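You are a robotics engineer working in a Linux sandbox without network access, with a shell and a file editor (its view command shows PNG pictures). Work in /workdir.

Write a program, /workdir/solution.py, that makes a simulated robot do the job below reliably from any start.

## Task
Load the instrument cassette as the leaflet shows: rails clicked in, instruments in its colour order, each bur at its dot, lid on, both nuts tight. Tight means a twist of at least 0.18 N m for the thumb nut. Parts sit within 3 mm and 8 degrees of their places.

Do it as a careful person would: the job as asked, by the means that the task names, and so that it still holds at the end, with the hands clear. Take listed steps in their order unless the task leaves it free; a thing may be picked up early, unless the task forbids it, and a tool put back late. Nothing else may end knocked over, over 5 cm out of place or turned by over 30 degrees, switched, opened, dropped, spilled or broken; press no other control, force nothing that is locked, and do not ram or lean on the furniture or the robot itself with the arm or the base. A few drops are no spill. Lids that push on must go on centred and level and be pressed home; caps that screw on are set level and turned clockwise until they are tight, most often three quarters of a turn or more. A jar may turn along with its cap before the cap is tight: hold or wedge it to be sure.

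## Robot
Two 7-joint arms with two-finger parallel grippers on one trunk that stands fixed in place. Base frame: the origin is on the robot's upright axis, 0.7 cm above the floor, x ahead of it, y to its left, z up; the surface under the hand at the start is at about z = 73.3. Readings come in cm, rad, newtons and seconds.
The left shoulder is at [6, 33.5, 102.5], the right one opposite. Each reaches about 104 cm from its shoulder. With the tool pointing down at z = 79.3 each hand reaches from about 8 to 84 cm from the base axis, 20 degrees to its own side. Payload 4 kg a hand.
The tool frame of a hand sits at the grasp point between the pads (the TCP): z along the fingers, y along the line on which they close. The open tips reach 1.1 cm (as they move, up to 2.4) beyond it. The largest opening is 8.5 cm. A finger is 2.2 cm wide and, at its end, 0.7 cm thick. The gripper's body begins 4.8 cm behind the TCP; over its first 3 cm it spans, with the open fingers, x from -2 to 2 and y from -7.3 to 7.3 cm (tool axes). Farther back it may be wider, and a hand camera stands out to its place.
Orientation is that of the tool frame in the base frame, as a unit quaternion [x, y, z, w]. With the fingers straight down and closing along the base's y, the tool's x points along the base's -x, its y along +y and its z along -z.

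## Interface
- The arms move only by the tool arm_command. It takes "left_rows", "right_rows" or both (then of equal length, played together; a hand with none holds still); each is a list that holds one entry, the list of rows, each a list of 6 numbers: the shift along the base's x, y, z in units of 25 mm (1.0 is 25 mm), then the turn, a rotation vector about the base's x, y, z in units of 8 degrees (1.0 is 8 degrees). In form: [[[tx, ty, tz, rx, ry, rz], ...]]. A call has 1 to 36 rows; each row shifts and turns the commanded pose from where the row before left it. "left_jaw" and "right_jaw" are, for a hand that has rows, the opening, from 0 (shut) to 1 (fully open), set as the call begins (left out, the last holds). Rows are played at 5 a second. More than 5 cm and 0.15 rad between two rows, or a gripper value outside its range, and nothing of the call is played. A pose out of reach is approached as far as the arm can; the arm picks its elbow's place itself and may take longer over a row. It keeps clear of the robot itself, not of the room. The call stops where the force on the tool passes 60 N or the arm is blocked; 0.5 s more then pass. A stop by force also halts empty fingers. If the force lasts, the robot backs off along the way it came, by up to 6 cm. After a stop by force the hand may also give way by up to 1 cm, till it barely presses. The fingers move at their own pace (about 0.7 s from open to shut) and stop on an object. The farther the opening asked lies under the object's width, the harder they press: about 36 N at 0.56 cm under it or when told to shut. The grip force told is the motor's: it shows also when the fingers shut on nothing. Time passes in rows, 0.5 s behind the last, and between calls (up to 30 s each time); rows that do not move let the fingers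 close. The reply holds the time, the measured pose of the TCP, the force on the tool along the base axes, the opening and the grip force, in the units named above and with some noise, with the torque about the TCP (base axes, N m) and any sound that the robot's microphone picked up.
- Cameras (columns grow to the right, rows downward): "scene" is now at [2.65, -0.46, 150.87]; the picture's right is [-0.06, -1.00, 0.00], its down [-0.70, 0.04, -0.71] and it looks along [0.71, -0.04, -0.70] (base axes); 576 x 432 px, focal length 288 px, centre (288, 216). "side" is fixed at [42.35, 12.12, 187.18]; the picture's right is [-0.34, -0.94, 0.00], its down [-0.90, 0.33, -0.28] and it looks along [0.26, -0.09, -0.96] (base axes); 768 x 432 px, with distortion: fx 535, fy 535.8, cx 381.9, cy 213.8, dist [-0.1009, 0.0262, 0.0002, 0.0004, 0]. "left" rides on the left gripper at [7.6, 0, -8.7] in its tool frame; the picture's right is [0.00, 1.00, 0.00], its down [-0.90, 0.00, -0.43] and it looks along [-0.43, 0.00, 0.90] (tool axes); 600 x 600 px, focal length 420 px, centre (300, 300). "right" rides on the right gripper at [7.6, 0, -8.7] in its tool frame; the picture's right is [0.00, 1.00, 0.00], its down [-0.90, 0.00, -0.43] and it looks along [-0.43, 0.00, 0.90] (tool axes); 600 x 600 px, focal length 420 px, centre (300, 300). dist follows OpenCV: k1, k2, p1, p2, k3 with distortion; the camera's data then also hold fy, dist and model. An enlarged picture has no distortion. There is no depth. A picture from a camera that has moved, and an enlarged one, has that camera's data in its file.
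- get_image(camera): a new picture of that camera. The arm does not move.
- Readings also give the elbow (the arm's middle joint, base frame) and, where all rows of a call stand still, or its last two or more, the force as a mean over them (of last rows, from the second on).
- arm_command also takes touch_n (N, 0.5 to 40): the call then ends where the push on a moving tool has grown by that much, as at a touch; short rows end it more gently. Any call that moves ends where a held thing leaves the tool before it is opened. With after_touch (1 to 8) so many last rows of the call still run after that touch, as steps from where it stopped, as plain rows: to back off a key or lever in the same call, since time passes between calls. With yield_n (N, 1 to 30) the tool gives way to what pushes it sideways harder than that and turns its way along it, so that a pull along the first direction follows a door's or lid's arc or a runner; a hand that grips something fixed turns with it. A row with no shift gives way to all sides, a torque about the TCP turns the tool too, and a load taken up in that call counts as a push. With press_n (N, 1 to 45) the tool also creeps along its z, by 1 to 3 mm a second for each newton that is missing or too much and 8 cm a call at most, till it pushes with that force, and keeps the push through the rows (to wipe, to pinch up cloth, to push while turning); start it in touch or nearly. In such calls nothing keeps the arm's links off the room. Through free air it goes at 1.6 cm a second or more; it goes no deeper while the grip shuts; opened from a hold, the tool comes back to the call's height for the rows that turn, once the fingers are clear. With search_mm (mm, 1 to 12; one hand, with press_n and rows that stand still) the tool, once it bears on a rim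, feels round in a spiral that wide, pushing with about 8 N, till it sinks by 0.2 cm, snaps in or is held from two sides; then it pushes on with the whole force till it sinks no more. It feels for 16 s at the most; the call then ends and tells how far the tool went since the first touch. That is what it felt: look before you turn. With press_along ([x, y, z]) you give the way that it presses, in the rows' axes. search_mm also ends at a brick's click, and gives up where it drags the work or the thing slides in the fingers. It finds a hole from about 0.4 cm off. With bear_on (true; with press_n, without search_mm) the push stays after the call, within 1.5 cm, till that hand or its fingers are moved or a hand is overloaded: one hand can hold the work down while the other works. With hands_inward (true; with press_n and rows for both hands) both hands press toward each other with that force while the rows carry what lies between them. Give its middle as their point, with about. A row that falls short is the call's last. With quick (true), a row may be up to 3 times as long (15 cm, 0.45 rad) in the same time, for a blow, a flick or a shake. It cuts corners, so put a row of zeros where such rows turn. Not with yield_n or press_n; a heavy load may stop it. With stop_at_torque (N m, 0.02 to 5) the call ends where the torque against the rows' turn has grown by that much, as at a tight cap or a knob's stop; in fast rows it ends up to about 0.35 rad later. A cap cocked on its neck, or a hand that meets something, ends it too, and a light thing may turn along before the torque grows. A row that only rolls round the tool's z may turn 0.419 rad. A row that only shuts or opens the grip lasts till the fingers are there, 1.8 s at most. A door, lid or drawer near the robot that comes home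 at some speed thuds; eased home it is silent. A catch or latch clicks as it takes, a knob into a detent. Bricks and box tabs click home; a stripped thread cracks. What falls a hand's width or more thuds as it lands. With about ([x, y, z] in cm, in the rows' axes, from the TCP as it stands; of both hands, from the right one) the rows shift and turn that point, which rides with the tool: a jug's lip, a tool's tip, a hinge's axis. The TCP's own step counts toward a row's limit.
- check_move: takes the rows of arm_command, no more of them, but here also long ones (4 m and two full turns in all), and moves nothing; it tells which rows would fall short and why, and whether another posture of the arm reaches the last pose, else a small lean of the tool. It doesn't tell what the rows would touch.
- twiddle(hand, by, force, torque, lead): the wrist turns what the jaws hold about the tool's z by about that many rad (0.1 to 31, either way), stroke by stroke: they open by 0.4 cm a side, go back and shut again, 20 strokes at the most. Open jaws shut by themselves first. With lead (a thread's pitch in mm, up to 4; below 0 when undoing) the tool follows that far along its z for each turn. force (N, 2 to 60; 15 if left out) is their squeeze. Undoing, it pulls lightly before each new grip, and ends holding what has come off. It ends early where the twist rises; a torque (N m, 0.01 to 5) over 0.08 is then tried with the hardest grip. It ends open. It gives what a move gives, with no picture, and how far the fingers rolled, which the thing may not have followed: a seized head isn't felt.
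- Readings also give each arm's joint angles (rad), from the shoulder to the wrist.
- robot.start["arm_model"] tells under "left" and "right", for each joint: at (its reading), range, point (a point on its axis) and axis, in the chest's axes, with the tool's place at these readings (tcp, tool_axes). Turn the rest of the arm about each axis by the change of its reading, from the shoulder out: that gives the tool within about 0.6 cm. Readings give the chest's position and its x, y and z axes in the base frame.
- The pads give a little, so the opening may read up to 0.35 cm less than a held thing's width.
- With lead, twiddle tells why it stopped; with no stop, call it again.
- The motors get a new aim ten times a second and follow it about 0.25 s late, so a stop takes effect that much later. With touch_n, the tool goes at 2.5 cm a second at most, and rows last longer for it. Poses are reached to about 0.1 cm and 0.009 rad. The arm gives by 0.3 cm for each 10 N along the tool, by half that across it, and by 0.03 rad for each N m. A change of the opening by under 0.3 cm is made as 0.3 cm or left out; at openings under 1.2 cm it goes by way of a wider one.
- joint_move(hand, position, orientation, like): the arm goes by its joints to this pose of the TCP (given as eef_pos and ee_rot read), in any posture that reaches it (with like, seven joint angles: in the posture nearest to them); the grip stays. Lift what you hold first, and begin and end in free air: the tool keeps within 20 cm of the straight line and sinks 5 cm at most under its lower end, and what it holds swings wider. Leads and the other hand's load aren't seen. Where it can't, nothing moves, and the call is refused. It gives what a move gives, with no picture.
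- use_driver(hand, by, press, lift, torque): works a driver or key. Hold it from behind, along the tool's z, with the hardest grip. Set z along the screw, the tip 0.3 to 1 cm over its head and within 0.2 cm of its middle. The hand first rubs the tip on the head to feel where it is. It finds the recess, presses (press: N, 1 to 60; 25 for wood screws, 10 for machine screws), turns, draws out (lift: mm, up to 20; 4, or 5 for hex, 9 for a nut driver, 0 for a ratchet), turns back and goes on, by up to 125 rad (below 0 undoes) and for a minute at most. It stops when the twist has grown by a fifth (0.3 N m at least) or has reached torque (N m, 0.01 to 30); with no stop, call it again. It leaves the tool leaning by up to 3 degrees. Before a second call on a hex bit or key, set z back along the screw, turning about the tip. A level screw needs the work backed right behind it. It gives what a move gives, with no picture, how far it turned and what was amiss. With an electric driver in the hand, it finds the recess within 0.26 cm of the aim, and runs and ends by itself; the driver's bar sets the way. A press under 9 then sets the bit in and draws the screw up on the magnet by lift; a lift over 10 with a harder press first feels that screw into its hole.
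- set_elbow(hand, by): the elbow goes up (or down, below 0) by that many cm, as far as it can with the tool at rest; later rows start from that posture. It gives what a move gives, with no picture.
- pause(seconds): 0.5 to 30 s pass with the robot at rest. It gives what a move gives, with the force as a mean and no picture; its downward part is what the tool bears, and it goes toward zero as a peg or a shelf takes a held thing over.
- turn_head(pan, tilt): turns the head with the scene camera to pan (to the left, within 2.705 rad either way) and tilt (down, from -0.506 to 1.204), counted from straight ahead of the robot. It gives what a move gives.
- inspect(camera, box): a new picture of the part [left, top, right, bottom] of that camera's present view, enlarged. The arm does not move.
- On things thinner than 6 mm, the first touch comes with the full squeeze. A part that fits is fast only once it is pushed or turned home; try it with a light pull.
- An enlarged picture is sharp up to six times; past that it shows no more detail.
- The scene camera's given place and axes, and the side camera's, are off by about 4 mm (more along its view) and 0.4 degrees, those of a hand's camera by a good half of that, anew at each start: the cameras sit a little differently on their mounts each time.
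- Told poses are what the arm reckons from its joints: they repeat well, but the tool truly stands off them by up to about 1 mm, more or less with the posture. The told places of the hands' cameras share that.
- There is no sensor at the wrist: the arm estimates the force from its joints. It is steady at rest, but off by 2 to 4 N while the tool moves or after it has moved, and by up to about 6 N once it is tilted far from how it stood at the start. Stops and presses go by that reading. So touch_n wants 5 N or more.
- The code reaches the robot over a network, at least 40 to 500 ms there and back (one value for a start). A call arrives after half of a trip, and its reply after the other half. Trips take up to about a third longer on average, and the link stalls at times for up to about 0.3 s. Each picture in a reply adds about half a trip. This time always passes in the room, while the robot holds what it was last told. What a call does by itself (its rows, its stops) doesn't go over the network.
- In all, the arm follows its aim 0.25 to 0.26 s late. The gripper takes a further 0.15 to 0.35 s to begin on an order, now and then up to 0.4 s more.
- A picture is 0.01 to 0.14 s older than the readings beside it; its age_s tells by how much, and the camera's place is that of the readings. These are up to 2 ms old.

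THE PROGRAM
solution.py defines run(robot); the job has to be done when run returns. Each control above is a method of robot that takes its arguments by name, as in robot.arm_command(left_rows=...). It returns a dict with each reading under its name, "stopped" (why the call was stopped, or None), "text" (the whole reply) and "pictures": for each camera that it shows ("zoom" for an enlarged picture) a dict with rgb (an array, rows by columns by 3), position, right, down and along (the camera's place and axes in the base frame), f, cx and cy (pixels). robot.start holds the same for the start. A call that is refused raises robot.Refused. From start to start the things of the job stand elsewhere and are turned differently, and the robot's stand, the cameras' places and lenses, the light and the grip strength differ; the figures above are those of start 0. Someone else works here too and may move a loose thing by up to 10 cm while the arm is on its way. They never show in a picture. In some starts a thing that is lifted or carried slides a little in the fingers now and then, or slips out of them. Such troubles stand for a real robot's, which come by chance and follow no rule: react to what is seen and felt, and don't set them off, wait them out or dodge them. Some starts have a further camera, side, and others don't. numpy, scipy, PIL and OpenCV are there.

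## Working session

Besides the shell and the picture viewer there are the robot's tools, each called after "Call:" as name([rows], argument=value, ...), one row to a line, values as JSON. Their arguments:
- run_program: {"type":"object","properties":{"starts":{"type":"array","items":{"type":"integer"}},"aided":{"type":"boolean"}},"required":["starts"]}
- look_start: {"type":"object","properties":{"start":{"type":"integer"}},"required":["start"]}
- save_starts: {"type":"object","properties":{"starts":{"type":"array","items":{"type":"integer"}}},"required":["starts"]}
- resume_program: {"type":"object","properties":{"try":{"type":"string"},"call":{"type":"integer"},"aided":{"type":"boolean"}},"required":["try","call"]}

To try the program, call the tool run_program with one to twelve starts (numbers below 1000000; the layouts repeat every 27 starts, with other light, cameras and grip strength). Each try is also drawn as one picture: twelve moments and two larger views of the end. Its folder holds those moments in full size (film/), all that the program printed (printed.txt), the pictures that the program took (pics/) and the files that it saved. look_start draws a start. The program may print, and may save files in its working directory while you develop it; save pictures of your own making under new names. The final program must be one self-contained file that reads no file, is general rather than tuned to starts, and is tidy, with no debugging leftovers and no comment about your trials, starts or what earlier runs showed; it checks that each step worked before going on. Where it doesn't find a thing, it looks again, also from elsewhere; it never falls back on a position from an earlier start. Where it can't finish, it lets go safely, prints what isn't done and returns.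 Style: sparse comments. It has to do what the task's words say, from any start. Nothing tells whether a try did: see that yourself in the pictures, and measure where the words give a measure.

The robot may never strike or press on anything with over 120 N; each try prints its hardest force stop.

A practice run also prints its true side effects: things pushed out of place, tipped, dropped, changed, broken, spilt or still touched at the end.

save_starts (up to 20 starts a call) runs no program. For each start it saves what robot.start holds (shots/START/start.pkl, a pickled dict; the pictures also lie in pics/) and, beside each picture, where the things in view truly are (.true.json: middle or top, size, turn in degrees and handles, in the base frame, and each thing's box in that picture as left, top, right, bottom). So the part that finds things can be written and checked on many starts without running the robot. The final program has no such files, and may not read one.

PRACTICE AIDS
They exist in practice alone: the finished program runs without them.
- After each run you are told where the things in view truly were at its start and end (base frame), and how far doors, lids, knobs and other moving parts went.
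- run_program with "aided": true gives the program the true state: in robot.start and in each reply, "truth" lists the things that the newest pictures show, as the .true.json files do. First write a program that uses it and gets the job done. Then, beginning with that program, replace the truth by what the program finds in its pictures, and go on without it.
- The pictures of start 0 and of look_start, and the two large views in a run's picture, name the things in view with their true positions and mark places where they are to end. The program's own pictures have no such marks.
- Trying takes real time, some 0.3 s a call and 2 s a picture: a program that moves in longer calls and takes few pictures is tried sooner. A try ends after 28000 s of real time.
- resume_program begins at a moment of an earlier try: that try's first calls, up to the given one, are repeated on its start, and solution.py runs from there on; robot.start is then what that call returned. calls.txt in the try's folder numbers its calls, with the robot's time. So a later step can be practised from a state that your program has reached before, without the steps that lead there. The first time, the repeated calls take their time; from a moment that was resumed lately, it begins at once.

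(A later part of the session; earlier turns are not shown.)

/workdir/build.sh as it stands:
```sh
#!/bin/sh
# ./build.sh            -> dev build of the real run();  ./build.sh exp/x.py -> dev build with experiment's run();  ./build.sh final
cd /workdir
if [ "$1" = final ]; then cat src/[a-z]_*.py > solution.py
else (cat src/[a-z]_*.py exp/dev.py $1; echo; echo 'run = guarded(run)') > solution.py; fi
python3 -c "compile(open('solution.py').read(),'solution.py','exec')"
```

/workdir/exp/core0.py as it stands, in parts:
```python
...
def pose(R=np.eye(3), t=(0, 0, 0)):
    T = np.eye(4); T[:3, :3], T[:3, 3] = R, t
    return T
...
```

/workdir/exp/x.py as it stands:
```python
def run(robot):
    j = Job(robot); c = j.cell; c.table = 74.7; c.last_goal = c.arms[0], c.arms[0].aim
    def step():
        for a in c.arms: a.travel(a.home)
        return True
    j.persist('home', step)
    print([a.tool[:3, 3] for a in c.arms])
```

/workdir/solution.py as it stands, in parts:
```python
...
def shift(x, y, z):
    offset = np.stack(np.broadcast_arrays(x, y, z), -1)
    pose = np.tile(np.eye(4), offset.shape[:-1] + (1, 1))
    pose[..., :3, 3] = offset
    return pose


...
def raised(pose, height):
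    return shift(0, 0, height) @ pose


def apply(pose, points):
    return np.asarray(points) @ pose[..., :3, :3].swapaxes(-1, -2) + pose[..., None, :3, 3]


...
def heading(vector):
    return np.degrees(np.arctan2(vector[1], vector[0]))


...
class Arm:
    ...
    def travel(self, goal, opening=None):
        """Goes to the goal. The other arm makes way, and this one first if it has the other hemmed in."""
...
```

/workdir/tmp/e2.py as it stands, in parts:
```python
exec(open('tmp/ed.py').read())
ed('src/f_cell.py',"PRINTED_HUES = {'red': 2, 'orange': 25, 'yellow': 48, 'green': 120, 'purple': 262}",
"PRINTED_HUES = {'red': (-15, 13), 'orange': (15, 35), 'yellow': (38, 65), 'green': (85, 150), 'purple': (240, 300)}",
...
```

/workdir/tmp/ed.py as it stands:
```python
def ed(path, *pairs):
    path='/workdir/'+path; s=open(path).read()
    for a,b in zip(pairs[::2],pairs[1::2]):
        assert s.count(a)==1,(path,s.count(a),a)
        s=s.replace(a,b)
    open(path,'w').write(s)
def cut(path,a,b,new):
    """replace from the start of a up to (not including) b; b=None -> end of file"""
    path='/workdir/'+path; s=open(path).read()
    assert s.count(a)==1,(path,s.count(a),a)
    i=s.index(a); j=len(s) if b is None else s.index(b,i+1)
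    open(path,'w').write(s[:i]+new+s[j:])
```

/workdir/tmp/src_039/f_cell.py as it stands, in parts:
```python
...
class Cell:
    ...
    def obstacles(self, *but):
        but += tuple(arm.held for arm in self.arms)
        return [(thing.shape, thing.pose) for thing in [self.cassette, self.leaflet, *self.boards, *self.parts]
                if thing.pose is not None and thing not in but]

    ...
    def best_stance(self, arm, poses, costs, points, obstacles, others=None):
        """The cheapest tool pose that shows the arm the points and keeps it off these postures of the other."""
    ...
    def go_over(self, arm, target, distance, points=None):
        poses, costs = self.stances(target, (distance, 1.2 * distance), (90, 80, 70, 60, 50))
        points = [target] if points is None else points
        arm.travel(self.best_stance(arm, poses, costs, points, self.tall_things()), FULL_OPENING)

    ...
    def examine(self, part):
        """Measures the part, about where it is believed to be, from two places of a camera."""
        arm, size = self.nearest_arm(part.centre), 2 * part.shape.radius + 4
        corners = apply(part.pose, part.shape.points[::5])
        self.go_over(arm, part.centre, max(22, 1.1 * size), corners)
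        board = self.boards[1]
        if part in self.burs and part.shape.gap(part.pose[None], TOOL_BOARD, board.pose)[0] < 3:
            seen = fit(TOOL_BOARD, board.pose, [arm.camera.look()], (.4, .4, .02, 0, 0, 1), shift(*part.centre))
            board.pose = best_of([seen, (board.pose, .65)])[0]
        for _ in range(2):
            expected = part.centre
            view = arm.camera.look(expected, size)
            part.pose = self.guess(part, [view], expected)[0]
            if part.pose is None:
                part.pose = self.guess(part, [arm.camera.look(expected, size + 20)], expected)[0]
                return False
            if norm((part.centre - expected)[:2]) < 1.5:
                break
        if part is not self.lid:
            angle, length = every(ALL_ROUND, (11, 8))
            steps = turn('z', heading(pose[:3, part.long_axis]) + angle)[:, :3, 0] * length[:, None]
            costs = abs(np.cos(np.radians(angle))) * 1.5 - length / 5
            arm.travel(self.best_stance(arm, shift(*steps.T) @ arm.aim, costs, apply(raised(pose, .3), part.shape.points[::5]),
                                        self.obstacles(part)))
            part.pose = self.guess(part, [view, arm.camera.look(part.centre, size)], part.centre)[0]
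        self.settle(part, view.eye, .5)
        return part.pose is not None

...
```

Call:
run_program(starts=[30,52,39,54,56,58,59,61,62,64,65,68], aided=true)

```text
start 30: the program ran to its end; ended at 55 s after 23 calls; force stops 0; side effects: none; picture: runs/039_start30/film.png
truly, at the start (base frame, cm): instrument cassette middle [57.2, -2.7, 76.2], turned -101.0 degrees; tapered bur middle [75.3, -30.2, 75.1], turned 39.0 degrees; diamond bur middle [72.7, -51.0, 76.9], turned 80.0 degrees; ceramic bur middle [68.1, -47.4, 75.6], turned 91.0 degrees; coarse sanding bur middle [69.9, -34.4, 75.9], turned -173.0 degrees; fine sanding bur middle [69.4, -27.3, 75.8], turned -7.0 degrees; polishing bur middle [68.2, -41.2, 75.7], turned -124.0 degrees; bur block middle [57.1, -48.4, 76.0], turned 9.0 degrees; blunt probe middle [57.9, -35.4, 76.4], turned -90.0 degrees; small curette middle [65.9, -35.4, 76.4], turned -90.0 degrees; groove file middle [49.9, -35.3, 76.4], turned -90.0 degrees; edge lifter middle [61.9, -35.4, 76.4], turned -90.0 degrees; packing spatula middle [53.9, -35.3, 76.4], turned -90.0 degrees; cassette lid middle [69.3, 28.1, 77.8], turned -89.0 degrees; silicone rail middle [53.2, 31.3, 76.1], turned 1.0 degrees; silicone rail middle [56.3, 33.7, 75.8], turned -6.0 degrees
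truly, at the end (base frame, cm): instrument cassette middle [57.2, -2.7, 76.2], turned -101.0 degrees; tapered bur middle [75.3, -30.2, 75.1], turned 39.0 degrees; diamond bur middle [72.7, -51.0, 76.9], turned 80.0 degrees; ceramic bur middle [68.1, -47.4, 75.6], turned 91.0 degrees; coarse sanding bur middle [69.9, -34.4, 75.9], turned -173.0 degrees; fine sanding bur middle [69.4, -27.3, 75.8], turned -7.0 degrees; polishing bur middle [68.2, -41.2, 75.7], turned -124.0 degrees; bur block middle [57.1, -48.4, 76.0], turned 9.0 degrees; blunt probe middle [57.9, -35.4, 76.4], turned -90.0 degrees; small curette middle [65.9, -35.4, 76.4], turned -90.0 degrees; groove file middle [49.9, -35.3, 76.4], turned -90.0 degrees; edge lifter middle [61.9, -35.4, 76.4], turned -90.0 degrees; packing spatula middle [53.9, -35.3, 76.4], turned -90.0 degrees; cassette lid middle [69.3, 28.1, 77.8], turned -89.0 degrees; silicone rail middle [53.2, 31.3, 76.1], turned 1.0 degrees; silicone rail middle [56.3, 33.7, 75.8], turned -6.0 degrees
part.pose is not None and self.examine(part):
                                 ~~~~~~~~~~~~^^^^^^
  File "solution.py", line 1940, in g
    try: r = f(s, *a, **k)
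             ~^^^^^^^^^^^^
  File "solution.py", line 1273, in examine
    steps = turn('z', heading(pose[:3, part.long_axis]) + angle)[:, :3, 0] * length[:, None]
                              ^^^^
NameError: name 'pose' is not defined

start 52: the program ran to its end; ended at 56 s after 23 calls; force stops 0; side effects: none; picture: runs/039_start52/film.png
truly, at the start (base frame, cm): instrument cassette middle [65.2, 1.0, 75.2], turned -80.0 degrees; tapered bur middle [80.0, -26.7, 75.9], turned -91.0 degrees; diamond bur middle [74.7, -45.8, 74.7], turned -80.0 degrees; ceramic bur middle [78.0, -41.3, 74.5], turned 179.0 degrees; coarse sanding bur middle [77.7, -30.9, 74.8], turned 169.0 degrees; fine sanding bur middle [77.9, -22.7, 74.7], turned -171.0 degrees; polishing bur middle [79.9, -35.1, 76.0], turned -91.0 degrees; bur block middle [65.4, -43.0, 74.9], turned -1.0 degrees; blunt probe middle [65.8, -29.2, 75.4], turned -91.0 degrees; small curette middle [73.8, -29.4, 75.4], turned -91.0 degrees; groove file middle [57.8, -29.1, 75.4], turned -91.0 degrees; edge lifter middle [69.8, -29.3, 75.4], turned -91.0 degrees; packing spatula middle [61.8, -29.1, 75.4], turned -91.0 degrees; cassette lid middle [72.8, 31.5, 76.7], turned -90.0 degrees; silicone rail middle [52.0, 35.2, 74.0], turned 5.0 degrees; silicone rail middle [61.6, 34.9, 75.1], turned 0.0 degrees
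truly, at the end (base frame, cm): instrument cassette middle [65.2, 1.0, 75.2], turned -80.0 degrees; tapered bur middle [80.0, -26.7, 75.9], turned -91.0 degrees; diamond bur middle [74.7, -45.8, 74.7], turned -80.0 degrees; ceramic bur middle [78.0, -41.3, 74.5], turned 179.0 degrees; coarse sanding bur middle [77.7, -30.9, 74.8], turned 169.0 degrees; fine sanding bur middle [77.9, -22.7, 74.7], turned -171.0 degrees; polishing bur middle [79.9, -35.1, 76.0], turned -91.0 degrees; bur block middle [65.4, -43.0, 74.9], turned -1.0 degrees; blunt probe middle [65.8, -29.2, 75.4], turned -91.0 degrees; small curette middle [73.8, -29.4, 75.4], turned -91.0 degrees; groove file middle [57.8, -29.1, 75.4], turned -91.0 degrees; edge lifter middle [69.8, -29.3, 75.4], turned -91.0 degrees; packing spatula middle [61.8, -29.1, 75.4], turned -91.0 degrees; cassette lid middle [72.8, 31.5, 76.7], turned -90.0 degrees; silicone rail middle [52.0, 35.2, 74.0], turned 5.0 degrees; silicone rail middle [61.6, 34.9, 75.1], turned 0.0 degrees
part.pose is not None and self.examine(part):
                                 ~~~~~~~~~~~~^^^^^^
  File "solution.py", line 1940, in g
    try: r = f(s, *a, **k)
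             ~^^^^^^^^^^^^
  File "solution.py", line 1273, in examine
    steps = turn('z', heading(pose[:3, part.long_axis]) + angle)[:, :3, 0] * length[:, None]
                              ^^^^
NameError: name 'pose' is not defined

start 39: the program ran to its end; ended at 44 s after 23 calls; force stops 0; side effects: none; picture: runs/039_start39/film.png
truly, at the start (base frame, cm): instrument cassette middle [57.1, -4.3, 75.1], turned -79.0 degrees; tapered bur middle [71.1, -28.1, 74.7], turned -5.0 degrees; diamond bur middle [79.1, -49.4, 73.8], turned 55.0 degrees; ceramic bur middle [71.8, -41.8, 74.5], turned -174.0 degrees; coarse sanding bur middle [73.4, -33.5, 76.0], turned 6.0 degrees; fine sanding bur middle [76.7, -26.6, 73.9], turned -4.0 degrees; polishing bur middle [69.5, -38.7, 74.6], turned 0.0 degrees; bur block middle [60.8, -49.6, 74.7], turned 32.0 degrees; blunt probe middle [59.1, -31.5, 75.3], turned -88.0 degrees; small curette middle [67.1, -31.3, 75.3], turned -88.0 degrees; groove file middle [51.1, -31.8, 75.3], turned -88.0 degrees; edge lifter middle [63.1, -31.4, 75.3], turned -88.0 degrees; packing spatula middle [55.1, -31.7, 75.3], turned -88.0 degrees; cassette lid middle [65.7, 26.9, 76.7], turned -92.0 degrees; silicone rail middle [49.0, 33.7, 74.7], turned -154.0 degrees; silicone rail middle [54.6, 30.8, 75.0], turned -2.0 degrees
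truly, at the end (base frame, cm): instrument cassette middle [57.1, -4.3, 75.1], turned -79.0 degrees; tapered bur middle [71.1, -28.1, 74.7], turned -5.0 degrees; diamond bur middle [79.1, -49.4, 73.8], turned 55.0 degrees; ceramic bur middle [71.8, -41.8, 74.5], turned -174.0 degrees; coarse sanding bur middle [73.4, -33.5, 76.0], turned 6.0 degrees; fine sanding bur middle [76.7, -26.6, 73.9], turned -4.0 degrees; polishing bur middle [69.5, -38.7, 74.6], turned 0.0 degrees; bur block middle [60.8, -49.6, 74.7], turned 32.0 degrees; blunt probe middle [59.1, -31.5, 75.3], turned -88.0 degrees; small curette middle [67.1, -31.3, 75.3], turned -88.0 degrees; groove file middle [51.1, -31.8, 75.3], turned -88.0 degrees; edge lifter middle [63.1, -31.4, 75.3], turned -88.0 degrees; packing spatula middle [55.1, -31.7, 75.3], turned -88.0 degrees; cassette lid middle [65.7, 26.9, 76.7], turned -92.0 degrees; silicone rail middle [49.0, 33.7, 74.7], turned -154.0 degrees; silicone rail middle [54.6, 30.8, 75.0], turned -2.0 degrees
part.pose is not None and self.examine(part):
                                 ~~~~~~~~~~~~^^^^^^
  File "solution.py", line 1940, in g
    try: r = f(s, *a, **k)
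             ~^^^^^^^^^^^^
  File "solution.py", line 1273, in examine
    steps = turn('z', heading(pose[:3, part.long_axis]) + angle)[:, :3, 0] * length[:, None]
                              ^^^^
NameError: name 'pose' is not defined

start 54: the program ran to its end; ended at 54 s after 23 calls; force stops 0; side effects: none; picture: runs/039_start54/film.png
truly, at the start (base frame, cm): instrument cassette middle [67.0, 2.4, 75.7], turned -99.0 degrees; tapered bur middle [76.6, -24.4, 75.2], turned 36.0 degrees; diamond bur middle [77.2, -46.1, 74.4], turned 73.0 degrees; ceramic bur middle [75.1, -36.7, 75.1], turned -53.0 degrees; coarse sanding bur middle [79.4, -27.2, 76.5], turned -97.0 degrees; fine sanding bur middle [80.5, -18.8, 76.5], turned -97.0 degrees; polishing bur middle [76.1, -30.8, 75.2], turned -137.0 degrees; bur block middle [62.7, -40.6, 75.5], turned -158.0 degrees; blunt probe middle [65.5, -24.0, 75.9], turned -97.0 degrees; small curette middle [73.4, -25.0, 75.9], turned -97.0 degrees; groove file middle [57.6, -23.0, 75.9], turned -97.0 degrees; edge lifter middle [69.5, -24.5, 75.9], turned -97.0 degrees; packing spatula middle [61.5, -23.5, 75.9], turned -97.0 degrees; cassette lid middle [78.6, 34.8, 77.3], turned -97.0 degrees; silicone rail middle [63.2, 40.3, 75.6], turned -7.0 degrees; silicone rail middle [68.0, 39.7, 75.6], turned -7.0 degrees
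truly, at the end (base frame, cm): instrument cassette middle [67.0, 2.4, 75.7], turned -99.0 degrees; tapered bur middle [76.6, -24.4, 75.2], turned 36.0 degrees; diamond bur middle [77.2, -46.1, 74.4], turned 73.0 degrees; ceramic bur middle [75.1, -36.7, 75.1], turned -53.0 degrees; coarse sanding bur middle [79.4, -27.2, 76.5], turned -97.0 degrees; fine sanding bur middle [80.5, -18.8, 76.5], turned -97.0 degrees; polishing bur middle [76.1, -30.8, 75.2], turned -137.0 degrees; bur block middle [62.7, -40.6, 75.5], turned -158.0 degrees; blunt probe middle [65.5, -24.0, 75.9], turned -97.0 degrees; small curette middle [73.4, -25.0, 75.9], turned -97.0 degrees; groove file middle [57.6, -23.0, 75.9], turned -97.0 degrees; edge lifter middle [69.5, -24.5, 75.9], turned -97.0 degrees; packing spatula middle [61.5, -23.5, 75.9], turned -97.0 degrees; cassette lid middle [78.6, 34.8, 77.3], turned -97.0 degrees; silicone rail middle [63.2, 40.3, 75.6], turned -7.0 degrees; silicone rail middle [68.0, 39.7, 75.6], turned -7.0 degrees
part.pose is not None and self.examine(part):
                                 ~~~~~~~~~~~~^^^^^^
  File "solution.py", line 1940, in g
    try: r = f(s, *a, **k)
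             ~^^^^^^^^^^^^
  File "solution.py", line 1273, in examine
    steps = turn('z', heading(pose[:3, part.long_axis]) + angle)[:, :3, 0] * length[:, None]
                              ^^^^
NameError: name 'pose' is not defined

start 56: the program ran to its end; ended at 47 s after 25 calls; force stops 0; side effects: none; picture: runs/039_start56/film.png
truly, at the start (base frame, cm): instrument cassette middle [53.9, 2.6, 75.6], turned -88.0 degrees; tapered bur middle [76.6, -21.2, 74.3], turned 19.0 degrees; diamond bur middle [71.5, -41.6, 75.1], turned 177.0 degrees; ceramic bur middle [70.1, -34.7, 75.0], turned 44.0 degrees; coarse sanding bur middle [71.1, -27.5, 75.3], turned 180.0 degrees; fine sanding bur middle [73.4, -20.4, 76.4], turned -90.0 degrees; polishing bur middle [75.9, -31.8, 75.1], turned -150.0 degrees; bur block middle [61.3, -44.7, 75.3], turned 38.0 degrees; blunt probe middle [59.3, -27.5, 75.8], turned -90.0 degrees; small curette middle [67.3, -27.4, 75.8], turned -90.0 degrees; groove file middle [51.3, -27.5, 75.8], turned -90.0 degrees; edge lifter middle [63.3, -27.4, 75.8], turned -90.0 degrees; packing spatula middle [55.3, -27.5, 75.8], turned -90.0 degrees; cassette lid middle [67.0, 33.5, 77.2], turned -90.0 degrees; silicone rail middle [46.6, 38.6, 75.0], turned -179.0 degrees; silicone rail middle [55.8, 36.9, 75.5], turned 0.0 degrees
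truly, at the end (base frame, cm): instrument cassette middle [53.9, 2.6, 75.6], turned -88.0 degrees; tapered bur middle [76.6, -21.2, 74.3], turned 19.0 degrees; diamond bur middle [71.5, -41.6, 75.1], turned 177.0 degrees; ceramic bur middle [70.1, -34.7, 75.0], turned 44.0 degrees; coarse sanding bur middle [71.1, -27.5, 75.3], turned 180.0 degrees; fine sanding bur middle [73.4, -20.4, 76.4], turned -90.0 degrees; polishing bur middle [75.9, -31.8, 75.1], turned -150.0 degrees; bur block middle [61.3, -44.7, 75.3], turned 38.0 degrees; blunt probe middle [59.3, -27.5, 75.8], turned -90.0 degrees; small curette middle [67.3, -27.4, 75.8], turned -90.0 degrees; groove file middle [51.3, -27.5, 75.8], turned -90.0 degrees; edge lifter middle [63.3, -27.4, 75.8], turned -90.0 degrees; packing spatula middle [55.3, -27.5, 75.8], turned -90.0 degrees; cassette lid middle [67.0, 33.5, 77.2], turned -90.0 degrees; silicone rail middle [46.6, 38.6, 75.0], turned -179.0 degrees; silicone rail middle [55.8, 36.9, 75.5], turned 0.0 degrees
part.pose is not None and self.examine(part):
                                 ~~~~~~~~~~~~^^^^^^
  File "solution.py", line 1940, in g
    try: r = f(s, *a, **k)
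             ~^^^^^^^^^^^^
  File "solution.py", line 1273, in examine
    steps = turn('z', heading(pose[:3, part.long_axis]) + angle)[:, :3, 0] * length[:, None]
                              ^^^^
NameError: name 'pose' is not defined

start 58: the program ran to its end; ended at 49 s after 23 calls; force stops 0; side effects: none; picture: runs/039_start58/film.png
truly, at the start (base frame, cm): instrument cassette middle [60.2, -3.0, 75.4], turned -88.0 degrees; tapered bur middle [74.3, -26.7, 74.9], turned -2.0 degrees; diamond bur middle [75.2, -42.6, 74.1], turned -45.0 degrees; ceramic bur middle [67.5, -39.4, 74.8], turned 114.0 degrees; coarse sanding bur middle [68.6, -29.9, 75.1], turned 81.0 degrees; fine sanding bur middle [72.3, -24.3, 76.2], turned -95.0 degrees; polishing bur middle [71.3, -36.8, 76.2], turned -95.0 degrees; bur block middle [60.2, -48.3, 75.1], turned 127.0 degrees; blunt probe middle [57.6, -30.0, 75.6], turned -95.0 degrees; small curette middle [65.6, -30.7, 75.6], turned -95.0 degrees; groove file middle [49.6, -29.4, 75.6], turned -95.0 degrees; edge lifter middle [61.6, -30.4, 75.6], turned -95.0 degrees; packing spatula middle [53.6, -29.7, 75.6], turned -95.0 degrees; cassette lid middle [71.2, 28.8, 77.0], turned -103.0 degrees; silicone rail middle [54.1, 36.2, 75.0], turned 94.0 degrees; silicone rail middle [61.1, 34.7, 75.3], turned -13.0 degrees
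truly, at the end (base frame, cm): instrument cassette middle [60.2, -3.0, 75.4], turned -88.0 degrees; tapered bur middle [74.3, -26.7, 74.9], turned -2.0 degrees; diamond bur middle [75.2, -42.6, 74.1], turned -45.0 degrees; ceramic bur middle [67.5, -39.4, 74.8], turned 114.0 degrees; coarse sanding bur middle [68.6, -29.9, 75.1], turned 81.0 degrees; fine sanding bur middle [72.3, -24.3, 76.2], turned -95.0 degrees; polishing bur middle [71.3, -36.8, 76.2], turned -95.0 degrees; bur block middle [60.2, -48.3, 75.1], turned 127.0 degrees; blunt probe middle [57.6, -30.0, 75.6], turned -95.0 degrees; small curette middle [65.6, -30.7, 75.6], turned -95.0 degrees; groove file middle [49.6, -29.4, 75.6], turned -95.0 degrees; edge lifter middle [61.6, -30.4, 75.6], turned -95.0 degrees; packing spatula middle [53.6, -29.7, 75.6], turned -95.0 degrees; cassette lid middle [71.2, 28.8, 77.0], turned -103.0 degrees; silicone rail middle [54.1, 36.2, 75.0], turned 94.0 degrees; silicone rail middle [61.1, 34.7, 75.3], turned -13.0 degrees
part.pose is not None and self.examine(part):
                                 ~~~~~~~~~~~~^^^^^^
  File "solution.py", line 1940, in g
    try: r = f(s, *a, **k)
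             ~^^^^^^^^^^^^
  File "solution.py", line 1273, in examine
    steps = turn('z', heading(pose[:3, part.long_axis]) + angle)[:, :3, 0] * length[:, None]
                              ^^^^
NameError: name 'pose' is not defined

start 59: the program ran to its end; ended at 46 s after 23 calls; force stops 0; side effects: none; picture: runs/039_start59/film.png
truly, at the start (base frame, cm): instrument cassette middle [62.8, -0.3, 76.2], turned -110.0 degrees; tapered bur middle [71.9, -27.4, 75.7], turned 169.0 degrees; diamond bur middle [72.2, -44.5, 76.9], turned -100.0 degrees; ceramic bur middle [74.7, -39.9, 75.5], turned 8.0 degrees; coarse sanding bur middle [71.3, -32.2, 75.8], turned 48.0 degrees; fine sanding bur middle [71.9, -23.1, 75.7], turned -36.0 degrees; polishing bur middle [71.7, -36.7, 75.7], turned -25.0 degrees; bur block middle [58.1, -41.9, 75.9], turned -10.0 degrees; blunt probe middle [60.5, -28.3, 76.4], turned -100.0 degrees; small curette middle [68.4, -29.6, 76.4], turned -100.0 degrees; groove file middle [52.6, -27.0, 76.4], turned -100.0 degrees; edge lifter middle [64.4, -29.0, 76.4], turned -100.0 degrees; packing spatula middle [56.5, -27.6, 76.4], turned -100.0 degrees; cassette lid middle [73.6, 30.3, 77.7], turned -98.0 degrees; silicone rail middle [52.4, 34.2, 75.5], turned 172.0 degrees; silicone rail middle [63.0, 35.3, 76.1], turned -8.0 degrees
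truly, at the end (base frame, cm): instrument cassette middle [62.8, -0.3, 76.2], turned -110.0 degrees; tapered bur middle [71.9, -27.4, 75.7], turned 169.0 degrees; diamond bur middle [72.2, -44.5, 76.9], turned -100.0 degrees; ceramic bur middle [74.7, -39.9, 75.5], turned 8.0 degrees; coarse sanding bur middle [71.3, -32.2, 75.8], turned 48.0 degrees; fine sanding bur middle [71.9, -23.1, 75.7], turned -36.0 degrees; polishing bur middle [71.7, -36.7, 75.7], turned -25.0 degrees; bur block middle [58.1, -41.9, 75.9], turned -10.0 degrees; blunt probe middle [60.5, -28.3, 76.4], turned -100.0 degrees; small curette middle [68.4, -29.6, 76.4], turned -100.0 degrees; groove file middle [52.6, -27.0, 76.4], turned -100.0 degrees; edge lifter middle [64.4, -29.0, 76.4], turned -100.0 degrees; packing spatula middle [56.5, -27.6, 76.4], turned -100.0 degrees; cassette lid middle [73.6, 30.3, 77.7], turned -98.0 degrees; silicone rail middle [52.4, 34.2, 75.5], turned 172.0 degrees; silicone rail middle [63.0, 35.3, 76.1], turned -8.0 degrees
part.pose is not None and self.examine(part):
                                 ~~~~~~~~~~~~^^^^^^
  File "solution.py", line 1940, in g
    try: r = f(s, *a, **k)
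             ~^^^^^^^^^^^^
  File "solution.py", line 1273, in examine
    steps = turn('z', heading(pose[:3, part.long_axis]) + angle)[:, :3, 0] * length[:, None]
                              ^^^^
NameError: name 'pose' is not defined

start 61: the program ran to its end; ended at 49 s after 23 calls; force stops 0; side effects: none; picture: runs/039_start61/film.png
truly, at the start (base frame, cm): instrument cassette middle [64.0, 6.9, 75.7], turned -102.0 degrees; diamond bur middle [79.0, -42.5, 74.4], turned -108.0 degrees; ceramic bur middle [79.3, -34.4, 76.4], turned -93.0 degrees; coarse sanding bur middle [75.9, -21.3, 75.3], turned -2.0 degrees; fine sanding bur middle [81.1, -13.0, 74.4], turned -105.0 degrees; polishing bur middle [79.6, -30.2, 76.5], turned -93.0 degrees; bur block middle [65.5, -39.8, 75.4], turned -14.0 degrees; blunt probe middle [65.7, -23.8, 75.9], turned -93.0 degrees; small curette middle [73.7, -24.2, 75.9], turned -93.0 degrees; groove file middle [57.7, -23.3, 75.9], turned -93.0 degrees; edge lifter middle [69.7, -24.0, 75.9], turned -93.0 degrees; packing spatula middle [61.7, -23.5, 75.9], turned -93.0 degrees; cassette lid middle [78.6, 39.2, 77.2], turned -93.0 degrees; silicone rail middle [55.7, 49.8, 74.5], turned 162.0 degrees; silicone rail middle [65.6, 47.3, 75.3], turned -167.0 degrees; thumb nut middle [62.0, 30.2, 76.7], turned 177.0 degrees
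truly, at the end (base frame, cm): instrument cassette middle [64.0, 6.9, 75.7], turned -102.0 degrees; tapered bur middle [80.1, -21.8, 76.4], turned -93.0 degrees; diamond bur middle [79.0, -42.5, 74.4], turned -108.0 degrees; ceramic bur middle [79.3, -34.4, 76.4], turned -93.0 degrees; coarse sanding bur middle [75.9, -21.3, 75.3], turned -2.0 degrees; fine sanding bur middle [81.1, -13.0, 74.4], turned -105.0 degrees; polishing bur middle [79.6, -30.2, 76.5], turned -93.0 degrees; bur block middle [65.5, -39.8, 75.4], turned -14.0 degrees; blunt probe middle [65.7, -23.8, 75.9], turned -93.0 degrees; small curette middle [73.7, -24.2, 75.9], turned -93.0 degrees; groove file middle [57.7, -23.3, 75.9], turned -93.0 degrees; edge lifter middle [69.7, -24.0, 75.9], turned -93.0 degrees; packing spatula middle [61.7, -23.5, 75.9], turned -93.0 degrees; cassette lid middle [78.6, 39.2, 77.2], turned -93.0 degrees; silicone rail middle [55.7, 49.8, 74.5], turned 162.0 degrees; silicone rail middle [65.6, 47.3, 75.3], turned -167.0 degrees
part.pose is not None and self.examine(part):
                                 ~~~~~~~~~~~~^^^^^^
  File "solution.py", line 1940, in g
    try: r = f(s, *a, **k)
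             ~^^^^^^^^^^^^
  File "solution.py", line 1273, in examine
    steps = turn('z', heading(pose[:3, part.long_axis]) + angle)[:, :3, 0] * length[:, None]
                              ^^^^
NameError: name 'pose' is not defined

start 62: the program ran to its end; ended at 46 s after 23 calls; force stops 0; side effects: none; picture: runs/039_start62/film.png
truly, at the start (base frame, cm): instrument cassette middle [53.4, -8.6, 75.2], turned -105.0 degrees; tapered bur middle [70.0, -33.4, 74.7], turned 2.0 degrees; diamond bur middle [68.6, -47.4, 74.7], turned -4.0 degrees; ceramic bur middle [72.3, -45.9, 75.9], turned -91.0 degrees; coarse sanding bur middle [74.2, -39.3, 74.8], turned 175.0 degrees; fine sanding bur middle [74.7, -30.1, 74.7], turned 0.0 degrees; polishing bur middle [72.4, -41.7, 76.0], turned -91.0 degrees; bur block middle [56.5, -53.0, 74.9], turned 142.0 degrees; blunt probe middle [58.3, -35.9, 75.4], turned -91.0 degrees; small curette middle [66.3, -36.0, 75.4], turned -91.0 degrees; groove file middle [50.3, -35.8, 75.4], turned -91.0 degrees; edge lifter middle [62.3, -36.0, 75.4], turned -91.0 degrees; packing spatula middle [54.3, -35.9, 75.4], turned -91.0 degrees; cassette lid middle [67.6, 22.0, 76.7], turned -95.0 degrees; silicone rail middle [43.6, 36.1, 74.0], turned -16.0 degrees; silicone rail middle [56.8, 26.4, 75.1], turned -5.0 degrees
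truly, at the end (base frame, cm): instrument cassette middle [53.4, -8.6, 75.2], turned -105.0 degrees; tapered bur middle [70.0, -33.4, 74.7], turned 2.0 degrees; diamond bur middle [68.6, -47.4, 74.7], turned -4.0 degrees; ceramic bur middle [72.3, -45.9, 75.9], turned -91.0 degrees; coarse sanding bur middle [74.2, -39.3, 74.8], turned 175.0 degrees; fine sanding bur middle [74.7, -30.1, 74.7], turned 0.0 degrees; polishing bur middle [72.4, -41.7, 76.0], turned -91.0 degrees; bur block middle [56.5, -53.0, 74.9], turned 142.0 degrees; blunt probe middle [58.3, -35.9, 75.4], turned -91.0 degrees; small curette middle [66.3, -36.0, 75.4], turned -91.0 degrees; groove file middle [50.3, -35.8, 75.4], turned -91.0 degrees; edge lifter middle [62.3, -36.0, 75.4], turned -91.0 degrees; packing spatula middle [54.3, -35.9, 75.4], turned -91.0 degrees; cassette lid middle [67.6, 22.0, 76.7], turned -95.0 degrees; silicone rail middle [43.6, 36.1, 74.0], turned -16.0 degrees; silicone rail middle [56.8, 26.4, 75.1], turned -5.0 degrees
part.pose is not None and self.examine(part):
                                 ~~~~~~~~~~~~^^^^^^
  File "solution.py", line 1940, in g
    try: r = f(s, *a, **k)
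             ~^^^^^^^^^^^^
  File "solution.py", line 1273, in examine
    steps = turn('z', heading(pose[:3, part.long_axis]) + angle)[:, :3, 0] * length[:, None]
                              ^^^^
NameError: name 'pose' is not defined

start 64: the program ran to its end; ended at 44 s after 23 calls; force stops 0; side effects: none; picture: runs/039_start64/film.png
truly, at the start (base frame, cm): instrument cassette middle [68.5, 6.5, 75.9], turned -96.0 degrees; tapered bur middle [79.6, -22.0, 76.7], turned -94.0 degrees; diamond bur middle [81.6, -38.9, 74.6], turned 11.0 degrees; ceramic bur middle [74.7, -36.8, 75.3], turned 137.0 degrees; coarse sanding bur middle [79.4, -26.2, 76.7], turned -94.0 degrees; fine sanding bur middle [79.7, -16.0, 76.7], turned 178.0 degrees; polishing bur middle [75.9, -27.5, 75.4], turned -40.0 degrees; bur block middle [67.9, -42.0, 75.6], turned -98.0 degrees; blunt probe middle [65.3, -23.9, 76.1], turned -94.0 degrees; small curette middle [73.3, -24.4, 76.1], turned -94.0 degrees; groove file middle [57.3, -23.4, 76.1], turned -94.0 degrees; edge lifter middle [69.3, -24.2, 76.1], turned -94.0 degrees; packing spatula middle [61.3, -23.6, 76.1], turned -94.0 degrees; cassette lid middle [76.9, 35.4, 77.5], turned -95.0 degrees; silicone rail middle [57.3, 41.3, 75.4], turned 175.0 degrees; silicone rail middle [66.1, 39.8, 75.8], turned -5.0 degrees
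truly, at the end (base frame, cm): instrument cassette middle [68.5, 6.5, 75.9], turned -96.0 degrees; tapered bur middle [79.6, -22.0, 76.7], turned -94.0 degrees; diamond bur middle [81.6, -38.9, 74.6], turned 11.0 degrees; ceramic bur middle [74.7, -36.8, 75.3], turned 137.0 degrees; coarse sanding bur middle [79.4, -26.2, 76.7], turned -94.0 degrees; fine sanding bur middle [79.7, -16.0, 76.7], turned 178.0 degrees; polishing bur middle [75.9, -27.5, 75.4], turned -40.0 degrees; bur block middle [67.9, -42.0, 75.6], turned -98.0 degrees; blunt probe middle [65.3, -23.9, 76.1], turned -94.0 degrees; small curette middle [73.3, -24.4, 76.1], turned -94.0 degrees; groove file middle [57.3, -23.4, 76.1], turned -94.0 degrees; edge lifter middle [69.3, -24.2, 76.1], turned -94.0 degrees; packing spatula middle [61.3, -23.6, 76.1], turned -94.0 degrees; cassette lid middle [76.9, 35.4, 77.5], turned -95.0 degrees; silicone rail middle [57.3, 41.3, 75.4], turned 175.0 degrees; silicone rail middle [66.1, 39.8, 75.8], turned -5.0 degrees
part.pose is not None and self.examine(part):
                                 ~~~~~~~~~~~~^^^^^^
  File "solution.py", line 1940, in g
    try: r = f(s, *a, **k)
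             ~^^^^^^^^^^^^
  File "solution.py", line 1273, in examine
    steps = turn('z', heading(pose[:3, part.long_axis]) + angle)[:, :3, 0] * length[:, None]
                              ^^^^
NameError: name 'pose' is not defined

start 65: the program ran to its end; ended at 50 s after 23 calls; force stops 0; side effects: none; picture: runs/039_start65/film.png
truly, at the start (base frame, cm): instrument cassette middle [59.4, 6.5, 75.1], turned -71.0 degrees; tapered bur middle [74.0, -21.8, 74.6], turned -176.0 degrees; diamond bur middle [72.0, -35.3, 74.6], turned -133.0 degrees; ceramic bur middle [78.6, -32.8, 74.5], turned 9.0 degrees; coarse sanding bur middle [76.7, -25.0, 75.9], turned -90.0 degrees; fine sanding bur middle [76.7, -16.6, 75.9], turned -90.0 degrees; polishing bur middle [74.2, -30.1, 74.6], turned -142.0 degrees; bur block middle [62.3, -37.3, 74.9], turned 0.0 degrees; blunt probe middle [62.5, -23.5, 75.3], turned -90.0 degrees; small curette middle [70.5, -23.6, 75.3], turned -90.0 degrees; groove file middle [54.5, -23.4, 75.3], turned -90.0 degrees; edge lifter middle [66.5, -23.5, 75.3], turned -90.0 degrees; packing spatula middle [58.5, -23.5, 75.3], turned -90.0 degrees; cassette lid middle [71.2, 37.3, 76.7], turned -90.0 degrees; silicone rail middle [50.8, 44.9, 74.5], turned 180.0 degrees; silicone rail middle [60.0, 40.9, 75.0], turned 0.0 degrees
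truly, at the end (base frame, cm): instrument cassette middle [59.4, 6.5, 75.1], turned -71.0 degrees; tapered bur middle [74.0, -21.8, 74.6], turned -176.0 degrees; diamond bur middle [72.0, -35.3, 74.6], turned -133.0 degrees; ceramic bur middle [78.6, -32.8, 74.5], turned 9.0 degrees; coarse sanding bur middle [76.7, -25.0, 75.9], turned -90.0 degrees; fine sanding bur middle [76.7, -16.6, 75.9], turned -90.0 degrees; polishing bur middle [74.2, -30.1, 74.6], turned -142.0 degrees; bur block middle [62.3, -37.3, 74.9], turned 0.0 degrees; blunt probe middle [62.5, -23.5, 75.3], turned -90.0 degrees; small curette middle [70.5, -23.6, 75.3], turned -90.0 degrees; groove file middle [54.5, -23.4, 75.3], turned -90.0 degrees; edge lifter middle [66.5, -23.5, 75.3], turned -90.0 degrees; packing spatula middle [58.5, -23.5, 75.3], turned -90.0 degrees; cassette lid middle [71.2, 37.3, 76.7], turned -90.0 degrees; silicone rail middle [50.8, 44.9, 74.5], turned 180.0 degrees; silicone rail middle [60.0, 40.9, 75.0], turned 0.0 degrees
part.pose is not None and self.examine(part):
                                 ~~~~~~~~~~~~^^^^^^
  File "solution.py", line 1940, in g
    try: r = f(s, *a, **k)
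             ~^^^^^^^^^^^^
  File "solution.py", line 1273, in examine
    steps = turn('z', heading(pose[:3, part.long_axis]) + angle)[:, :3, 0] * length[:, None]
                              ^^^^
NameError: name 'pose' is not defined

start 68: the program ran to its end; ended at 45 s after 23 calls; force stops 0; side effects: none; picture: runs/039_start68/film.png
truly, at the start (base frame, cm): instrument cassette middle [64.1, -8.6, 75.0], turned -92.0 degrees; tapered bur middle [80.6, -33.4, 75.8], turned -92.0 degrees; diamond bur middle [89.9, -56.0, 73.7], turned 121.0 degrees; ceramic bur middle [76.0, -47.0, 74.4], turned 61.0 degrees; coarse sanding bur middle [88.8, -42.5, 73.9], turned 146.0 degrees; fine sanding bur middle [78.1, -24.5, 73.8], turned -80.0 degrees; polishing bur middle [77.0, -44.2, 74.5], turned -13.0 degrees; bur block middle [68.4, -53.6, 74.5], turned -169.0 degrees; blunt probe middle [66.3, -35.5, 75.2], turned -92.0 degrees; small curette middle [74.3, -35.9, 75.2], turned -92.0 degrees; groove file middle [58.3, -35.2, 75.2], turned -92.0 degrees; edge lifter middle [70.3, -35.7, 75.2], turned -92.0 degrees; packing spatula middle [62.3, -35.4, 75.2], turned -92.0 degrees; cassette lid middle [76.8, 23.2, 76.6], turned -95.0 degrees; silicone rail middle [54.8, 28.6, 73.8], turned -1.0 degrees; silicone rail middle [65.9, 27.6, 74.9], turned -5.0 degrees
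truly, at the end (base frame, cm): instrument cassette middle [64.1, -8.6, 75.0], turned -92.0 degrees; tapered bur middle [80.6, -33.4, 75.8], turned -92.0 degrees; diamond bur middle [89.9, -56.0, 73.7], turned 121.0 degrees; ceramic bur middle [76.0, -47.0, 74.4], turned 61.0 degrees; coarse sanding bur middle [88.8, -42.5, 73.9], turned 146.0 degrees; fine sanding bur middle [78.1, -24.5, 73.8], turned -80.0 degrees; polishing bur middle [77.0, -44.2, 74.5], turned -13.0 degrees; bur block middle [68.4, -53.6, 74.5], turned -169.0 degrees; blunt probe middle [66.3, -35.5, 75.2], turned -92.0 degrees; small curette middle [74.3, -35.9, 75.2], turned -92.0 degrees; groove file middle [58.3, -35.2, 75.2], turned -92.0 degrees; edge lifter middle [70.3, -35.7, 75.2], turned -92.0 degrees; packing spatula middle [62.3, -35.4, 75.2], turned -92.0 degrees; cassette lid middle [76.8, 23.2, 76.6], turned -95.0 degrees; silicone rail middle [54.8, 28.6, 73.8], turned -1.0 degrees; silicone rail middle [65.9, 27.6, 74.9], turned -5.0 degrees
part.pose is not None and self.examine(part):
                                 ~~~~~~~~~~~~^^^^^^
  File "solution.py", line 1940, in g
    try: r = f(s, *a, **k)
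             ~^^^^^^^^^^^^
  File "solution.py", line 1273, in examine
    steps = turn('z', heading(pose[:3, part.long_axis]) + angle)[:, :3, 0] * length[:, None]
                              ^^^^
NameError: name 'pose' is not defined
```

```bash
cd /workdir && cat > tmp/lint.py <<'E'
import dis,builtins,ast,re
src=open('solution.py').read(); code=compile(src,'solution.py','exec'); G={}
exec(code,G)
def walk(c):
    for i in dis.get_instructions(c):
        if i.opname=='LOAD_GLOBAL' and i.argval not in G and not hasattr(builtins,i.argval): print('UNDEFINED',i.argval,'in',c.co_name)
    for k in c.co_consts:
        if hasattr(k,'co_code'): walk(k)
walk(code); print('lint ok')
E
echo 'cd /tmp && mkdir -p lint && cp /workdir/solution.py lint/ && cd lint && python3 /workdir/tmp/lint.py; [ -f out.txt ] && cat out.txt && rm out.txt; true' >> build.sh; ./build.sh
cat > tmp/e1.py <<'E'
exec(open('tmp/ed.py').read())
ed('src/f_cell.py',
"heading(pose[:3, part.long_axis]) + angle)","heading(part.pose[:3, part.long_axis]) + angle)",
'''            arm.travel(self.best_stance(arm, shift(*steps.T) @ arm.aim, costs, apply(raised(pose, .3), part.shape.points[::5]),
                                        self.obstacles(part)))
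''','''            arm.travel(self.best_stance(arm, shift(*steps.T) @ arm.aim, costs, apply(raised(part.pose, .3), corners),
                                        self.obstacles(part)))
''',
'''        corners = apply(part.pose, part.shape.points[::5])
        self.go_over(arm, part.centre, max(22, 1.1 * size), corners)
        board = self.boards[1]
''','''        corners, board = part.shape.points[::5], self.boards[1]
        self.go_over(arm, part.centre, max(22, 1.1 * size), apply(part.pose, corners))
''')
E
python3 tmp/e1.py; ./build.sh; sed -n '/def examine/,/def settle/p' src/f_cell.py; cat exp/dev.py | head -70
```

```text
UNDEFINED pose in examine
UNDEFINED pose in examine
lint ok
lint ok
    def examine(self, part):
        """Measures the part, about where it is believed to be, from two places of a camera."""
        arm, size = self.nearest_arm(part.centre), 2 * part.shape.radius + 4
        corners, board = part.shape.points[::5], self.boards[1]
        self.go_over(arm, part.centre, max(22, 1.1 * size), apply(part.pose, corners))
        if part in self.burs and part.shape.gap(part.pose[None], TOOL_BOARD, board.pose)[0] < 3:
            seen = fit(TOOL_BOARD, board.pose, [arm.camera.look()], (.4, .4, .02, 0, 0, 1), shift(*part.centre))
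            board.pose = best_of([seen, (board.pose, .65)])[0]
        for _ in range(2):
            expected = part.centre
            view = arm.camera.look(expected, size)
            part.pose = self.guess(part, [view], expected)[0]
            if part.pose is None:
                part.pose = self.guess(part, [arm.camera.look(expected, size + 20)], expected)[0]
                return False
            if norm((part.centre - expected)[:2]) < 1.5:
                break
        if part is not self.lid:
            angle, length = every(ALL_ROUND, (11, 8))
            steps = turn('z', heading(part.pose[:3, part.long_axis]) + angle)[:, :3, 0] * length[:, None]
            costs = abs(np.cos(np.radians(angle))) * 1.5 - length / 5
            arm.travel(self.best_stance(arm, shift(*steps.T) @ arm.aim, costs, apply(raised(part.pose, .3), corners),
                                        self.obstacles(part)))
            part.pose = self.guess(part, [view, arm.camera.look(part.centre, size)], part.centre)[0]
        self.settle(part, view.eye, .5)
        return part.pose is not None

    def settle(self, part, eye, most):


import pickle, time, traceback, functools
OUT = open('out.txt', 'w'); LOG = []; FITS = []; TRUTH = {}; DEPTH = [0]; NPIC = [0]
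np.set_printoptions(precision=2, suppress=True, linewidth=200)
def say(*a): print(' ' * DEPTH[0], *a, file=OUT, flush=True)
def vec(T): return None if T is None else ' '.join(f'{x:.2f}' for x in T[:3, 3]) + ' |' + ' '.join(f'{x:.1f}' for x in Rotation.from_matrix(T[:3, :3]).as_euler('xyz', degrees=True))
import warnings; warnings.filterwarnings('ignore', 'Gimbal')
def short(a):
    if isinstance(a, np.ndarray) and a.shape == (4, 4): return '<' + vec(a) + '>'
    if isinstance(a, Plan): return f"Plan({a.arm.name} c{a.cost:.1f} w{a.grasp['width']:.1f} g<{vec(a.grasp['pose'])}> t<{vec(a.tool)}> to<{vec(a.goal @ a.grasp['pose'])}>)"
    if hasattr(a, 'name'): return a.name
    if isinstance(a, View): return f'V{a.id}'
    if isinstance(a, (list, tuple)): return '[' + ','.join(map(short, a[:4])) + ']'
    if isinstance(a, (float, np.floating)): return f'{a:.2f}'
    return str(a)[:50].replace('\n', '')
def rel(c, h):
    a = c.arms[h == 'right']
    if a.held is None or a.held.seat is None: return ''
    X = inv(c.cassette.pose @ a.held.seat) @ a.tool @ a.grip
    return 'rel ' + vec(X) if norm(X[:3, 3]) < 5 else ''
_call = Cell.call
def call(s, name, **k):
    t = time.time(); r = _call(s, name, **k)
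    T = {}
    for x in r.get('truth') or []: T.setdefault(x['name'], []).append(x)
    TRUTH.update(T)
    LOG.append((len(LOG) + 1, name, k, '', {a: b for a, b in s.readings.items() if a not in ('pictures', 'arm_model')}, time.time() - t))
    if name in ('inspect', 'get_image'): NPIC[0] += 1
    else:
        h = k.get('hand') or ('left' if 'left_rows' in k else 'right')
        ex = [l for l in r['text'].split('\n') if not l.startswith(('left_', 'right_', 'time', 'chest', 'head pan', 'left joints', 'right joints')) and 'mean' not in l]
        say(f'  #{len(LOG)} {s.readings["time"]:.0f}s', h[0], *(f'{a.replace(h + "_", "")}={len(b[0]) if a.endswith("rows") else short(b)}' for a, b in k.items()), np.array(r.get(h + '_eef_pos')), 'F', np.array(r.get(h + '_contact_force')), 'w', r.get(h + '_gripper_width'), r.get(h + '_grip_force'), rel(s, h), *ex)
    return r
Cell.call = call
_vi = View.__init__
def vi(s, picture, white, *a): _vi(s, picture, white, *a); s.id = NPIC[0] - 1; s.white = white
View.__init__ = vi
def pack(v): return dict(id=v.id, white=v.white, pose=v.pose, blockers=[(b.pieces, p) for b, p in v.blockers])
_fit = fit
def fit(shape, pose, views, spread, axes=None, blockers=()):
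    r = _fit(shape, pose, views, spread, axes, blockers)
    FITS.append(dict(call=len(LOG), shape=shape.pieces, pose=pose, views=[pack(v) for v in views], spread=spread, axes=axes, blockers=[(b.pieces, p) for b, p in blockers], out=r))
    say(f'    ~fit{len(FITS) - 1}', shape.pieces[0][0], short(views), short(r))
    return r
_fg = fit_grid
def fit_grid(view, pose, height, **k):
    r = _fg(view, pose, height, **k)
    FITS.append(dict(call=len(LOG), grid=height, pose=pose, views=[pack(view)], k=k, out=r))
    say(f'  grid{len(FITS) - 1}', short(view), short(r), '' if r is None else 'd' + short(inv(pose) @ r))
    return r
def trace(cls, *names):
    for n in names:
        if not hasattr(cls, n): continue
        def w(f, n=n):
            @functools.wraps(f)
            def g(s, *a, **k):
                say('>', n, *(short(x) for x in a if hasattr(x, 'name'))); DEPTH[0] += 1; t = time.time()
                try: r = f(s, *a, **k)
                except Setback as e: say('!! Setback', e); raise
                finally: DEPTH[0] -= 1
                if r is not None: say('<', n, short(r), f'{time.time() - t:.1f}s')
                return r
            return g
        setattr(cls, n, w(getattr(cls, n)))
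NAMES={'grey bur':'tapered bur','gold bur':'diamond bur','white bur':'ceramic bur','brown bur':'coarse sanding bur','pink bur':'fine sanding bur','black bur':'polishing bur','lid':'cassette lid','bur block':'bur block','red instrument':'blunt probe','yellow instrument':'small curette','green instrument':'groove file','purple instrument':'edge lifter','orange instrument':'packing spatula'}
trace(Cell, 'survey', 'examine', 'read_leaflet', 'read_dots', 'post_watcher', 'search', 'survey_board')
trace(Planner, 'best', 'stroke')
trace(Cell, 'offset')
if 'Job' in globals(): trace(Job, *[n for n, f in vars(Job).items() if not n.startswith('_') and n not in ('persist', 'load_all', 'work') and type(f).__name__ == 'function'])
```

```bash
cd /workdir && rm -rf tmp/src_039 && cp -r src tmp/src_040 && ./build.sh; df -h /workdir | tail -1
```

```text
lint ok
/dev/vda        252G   11G   71G  14% /
```

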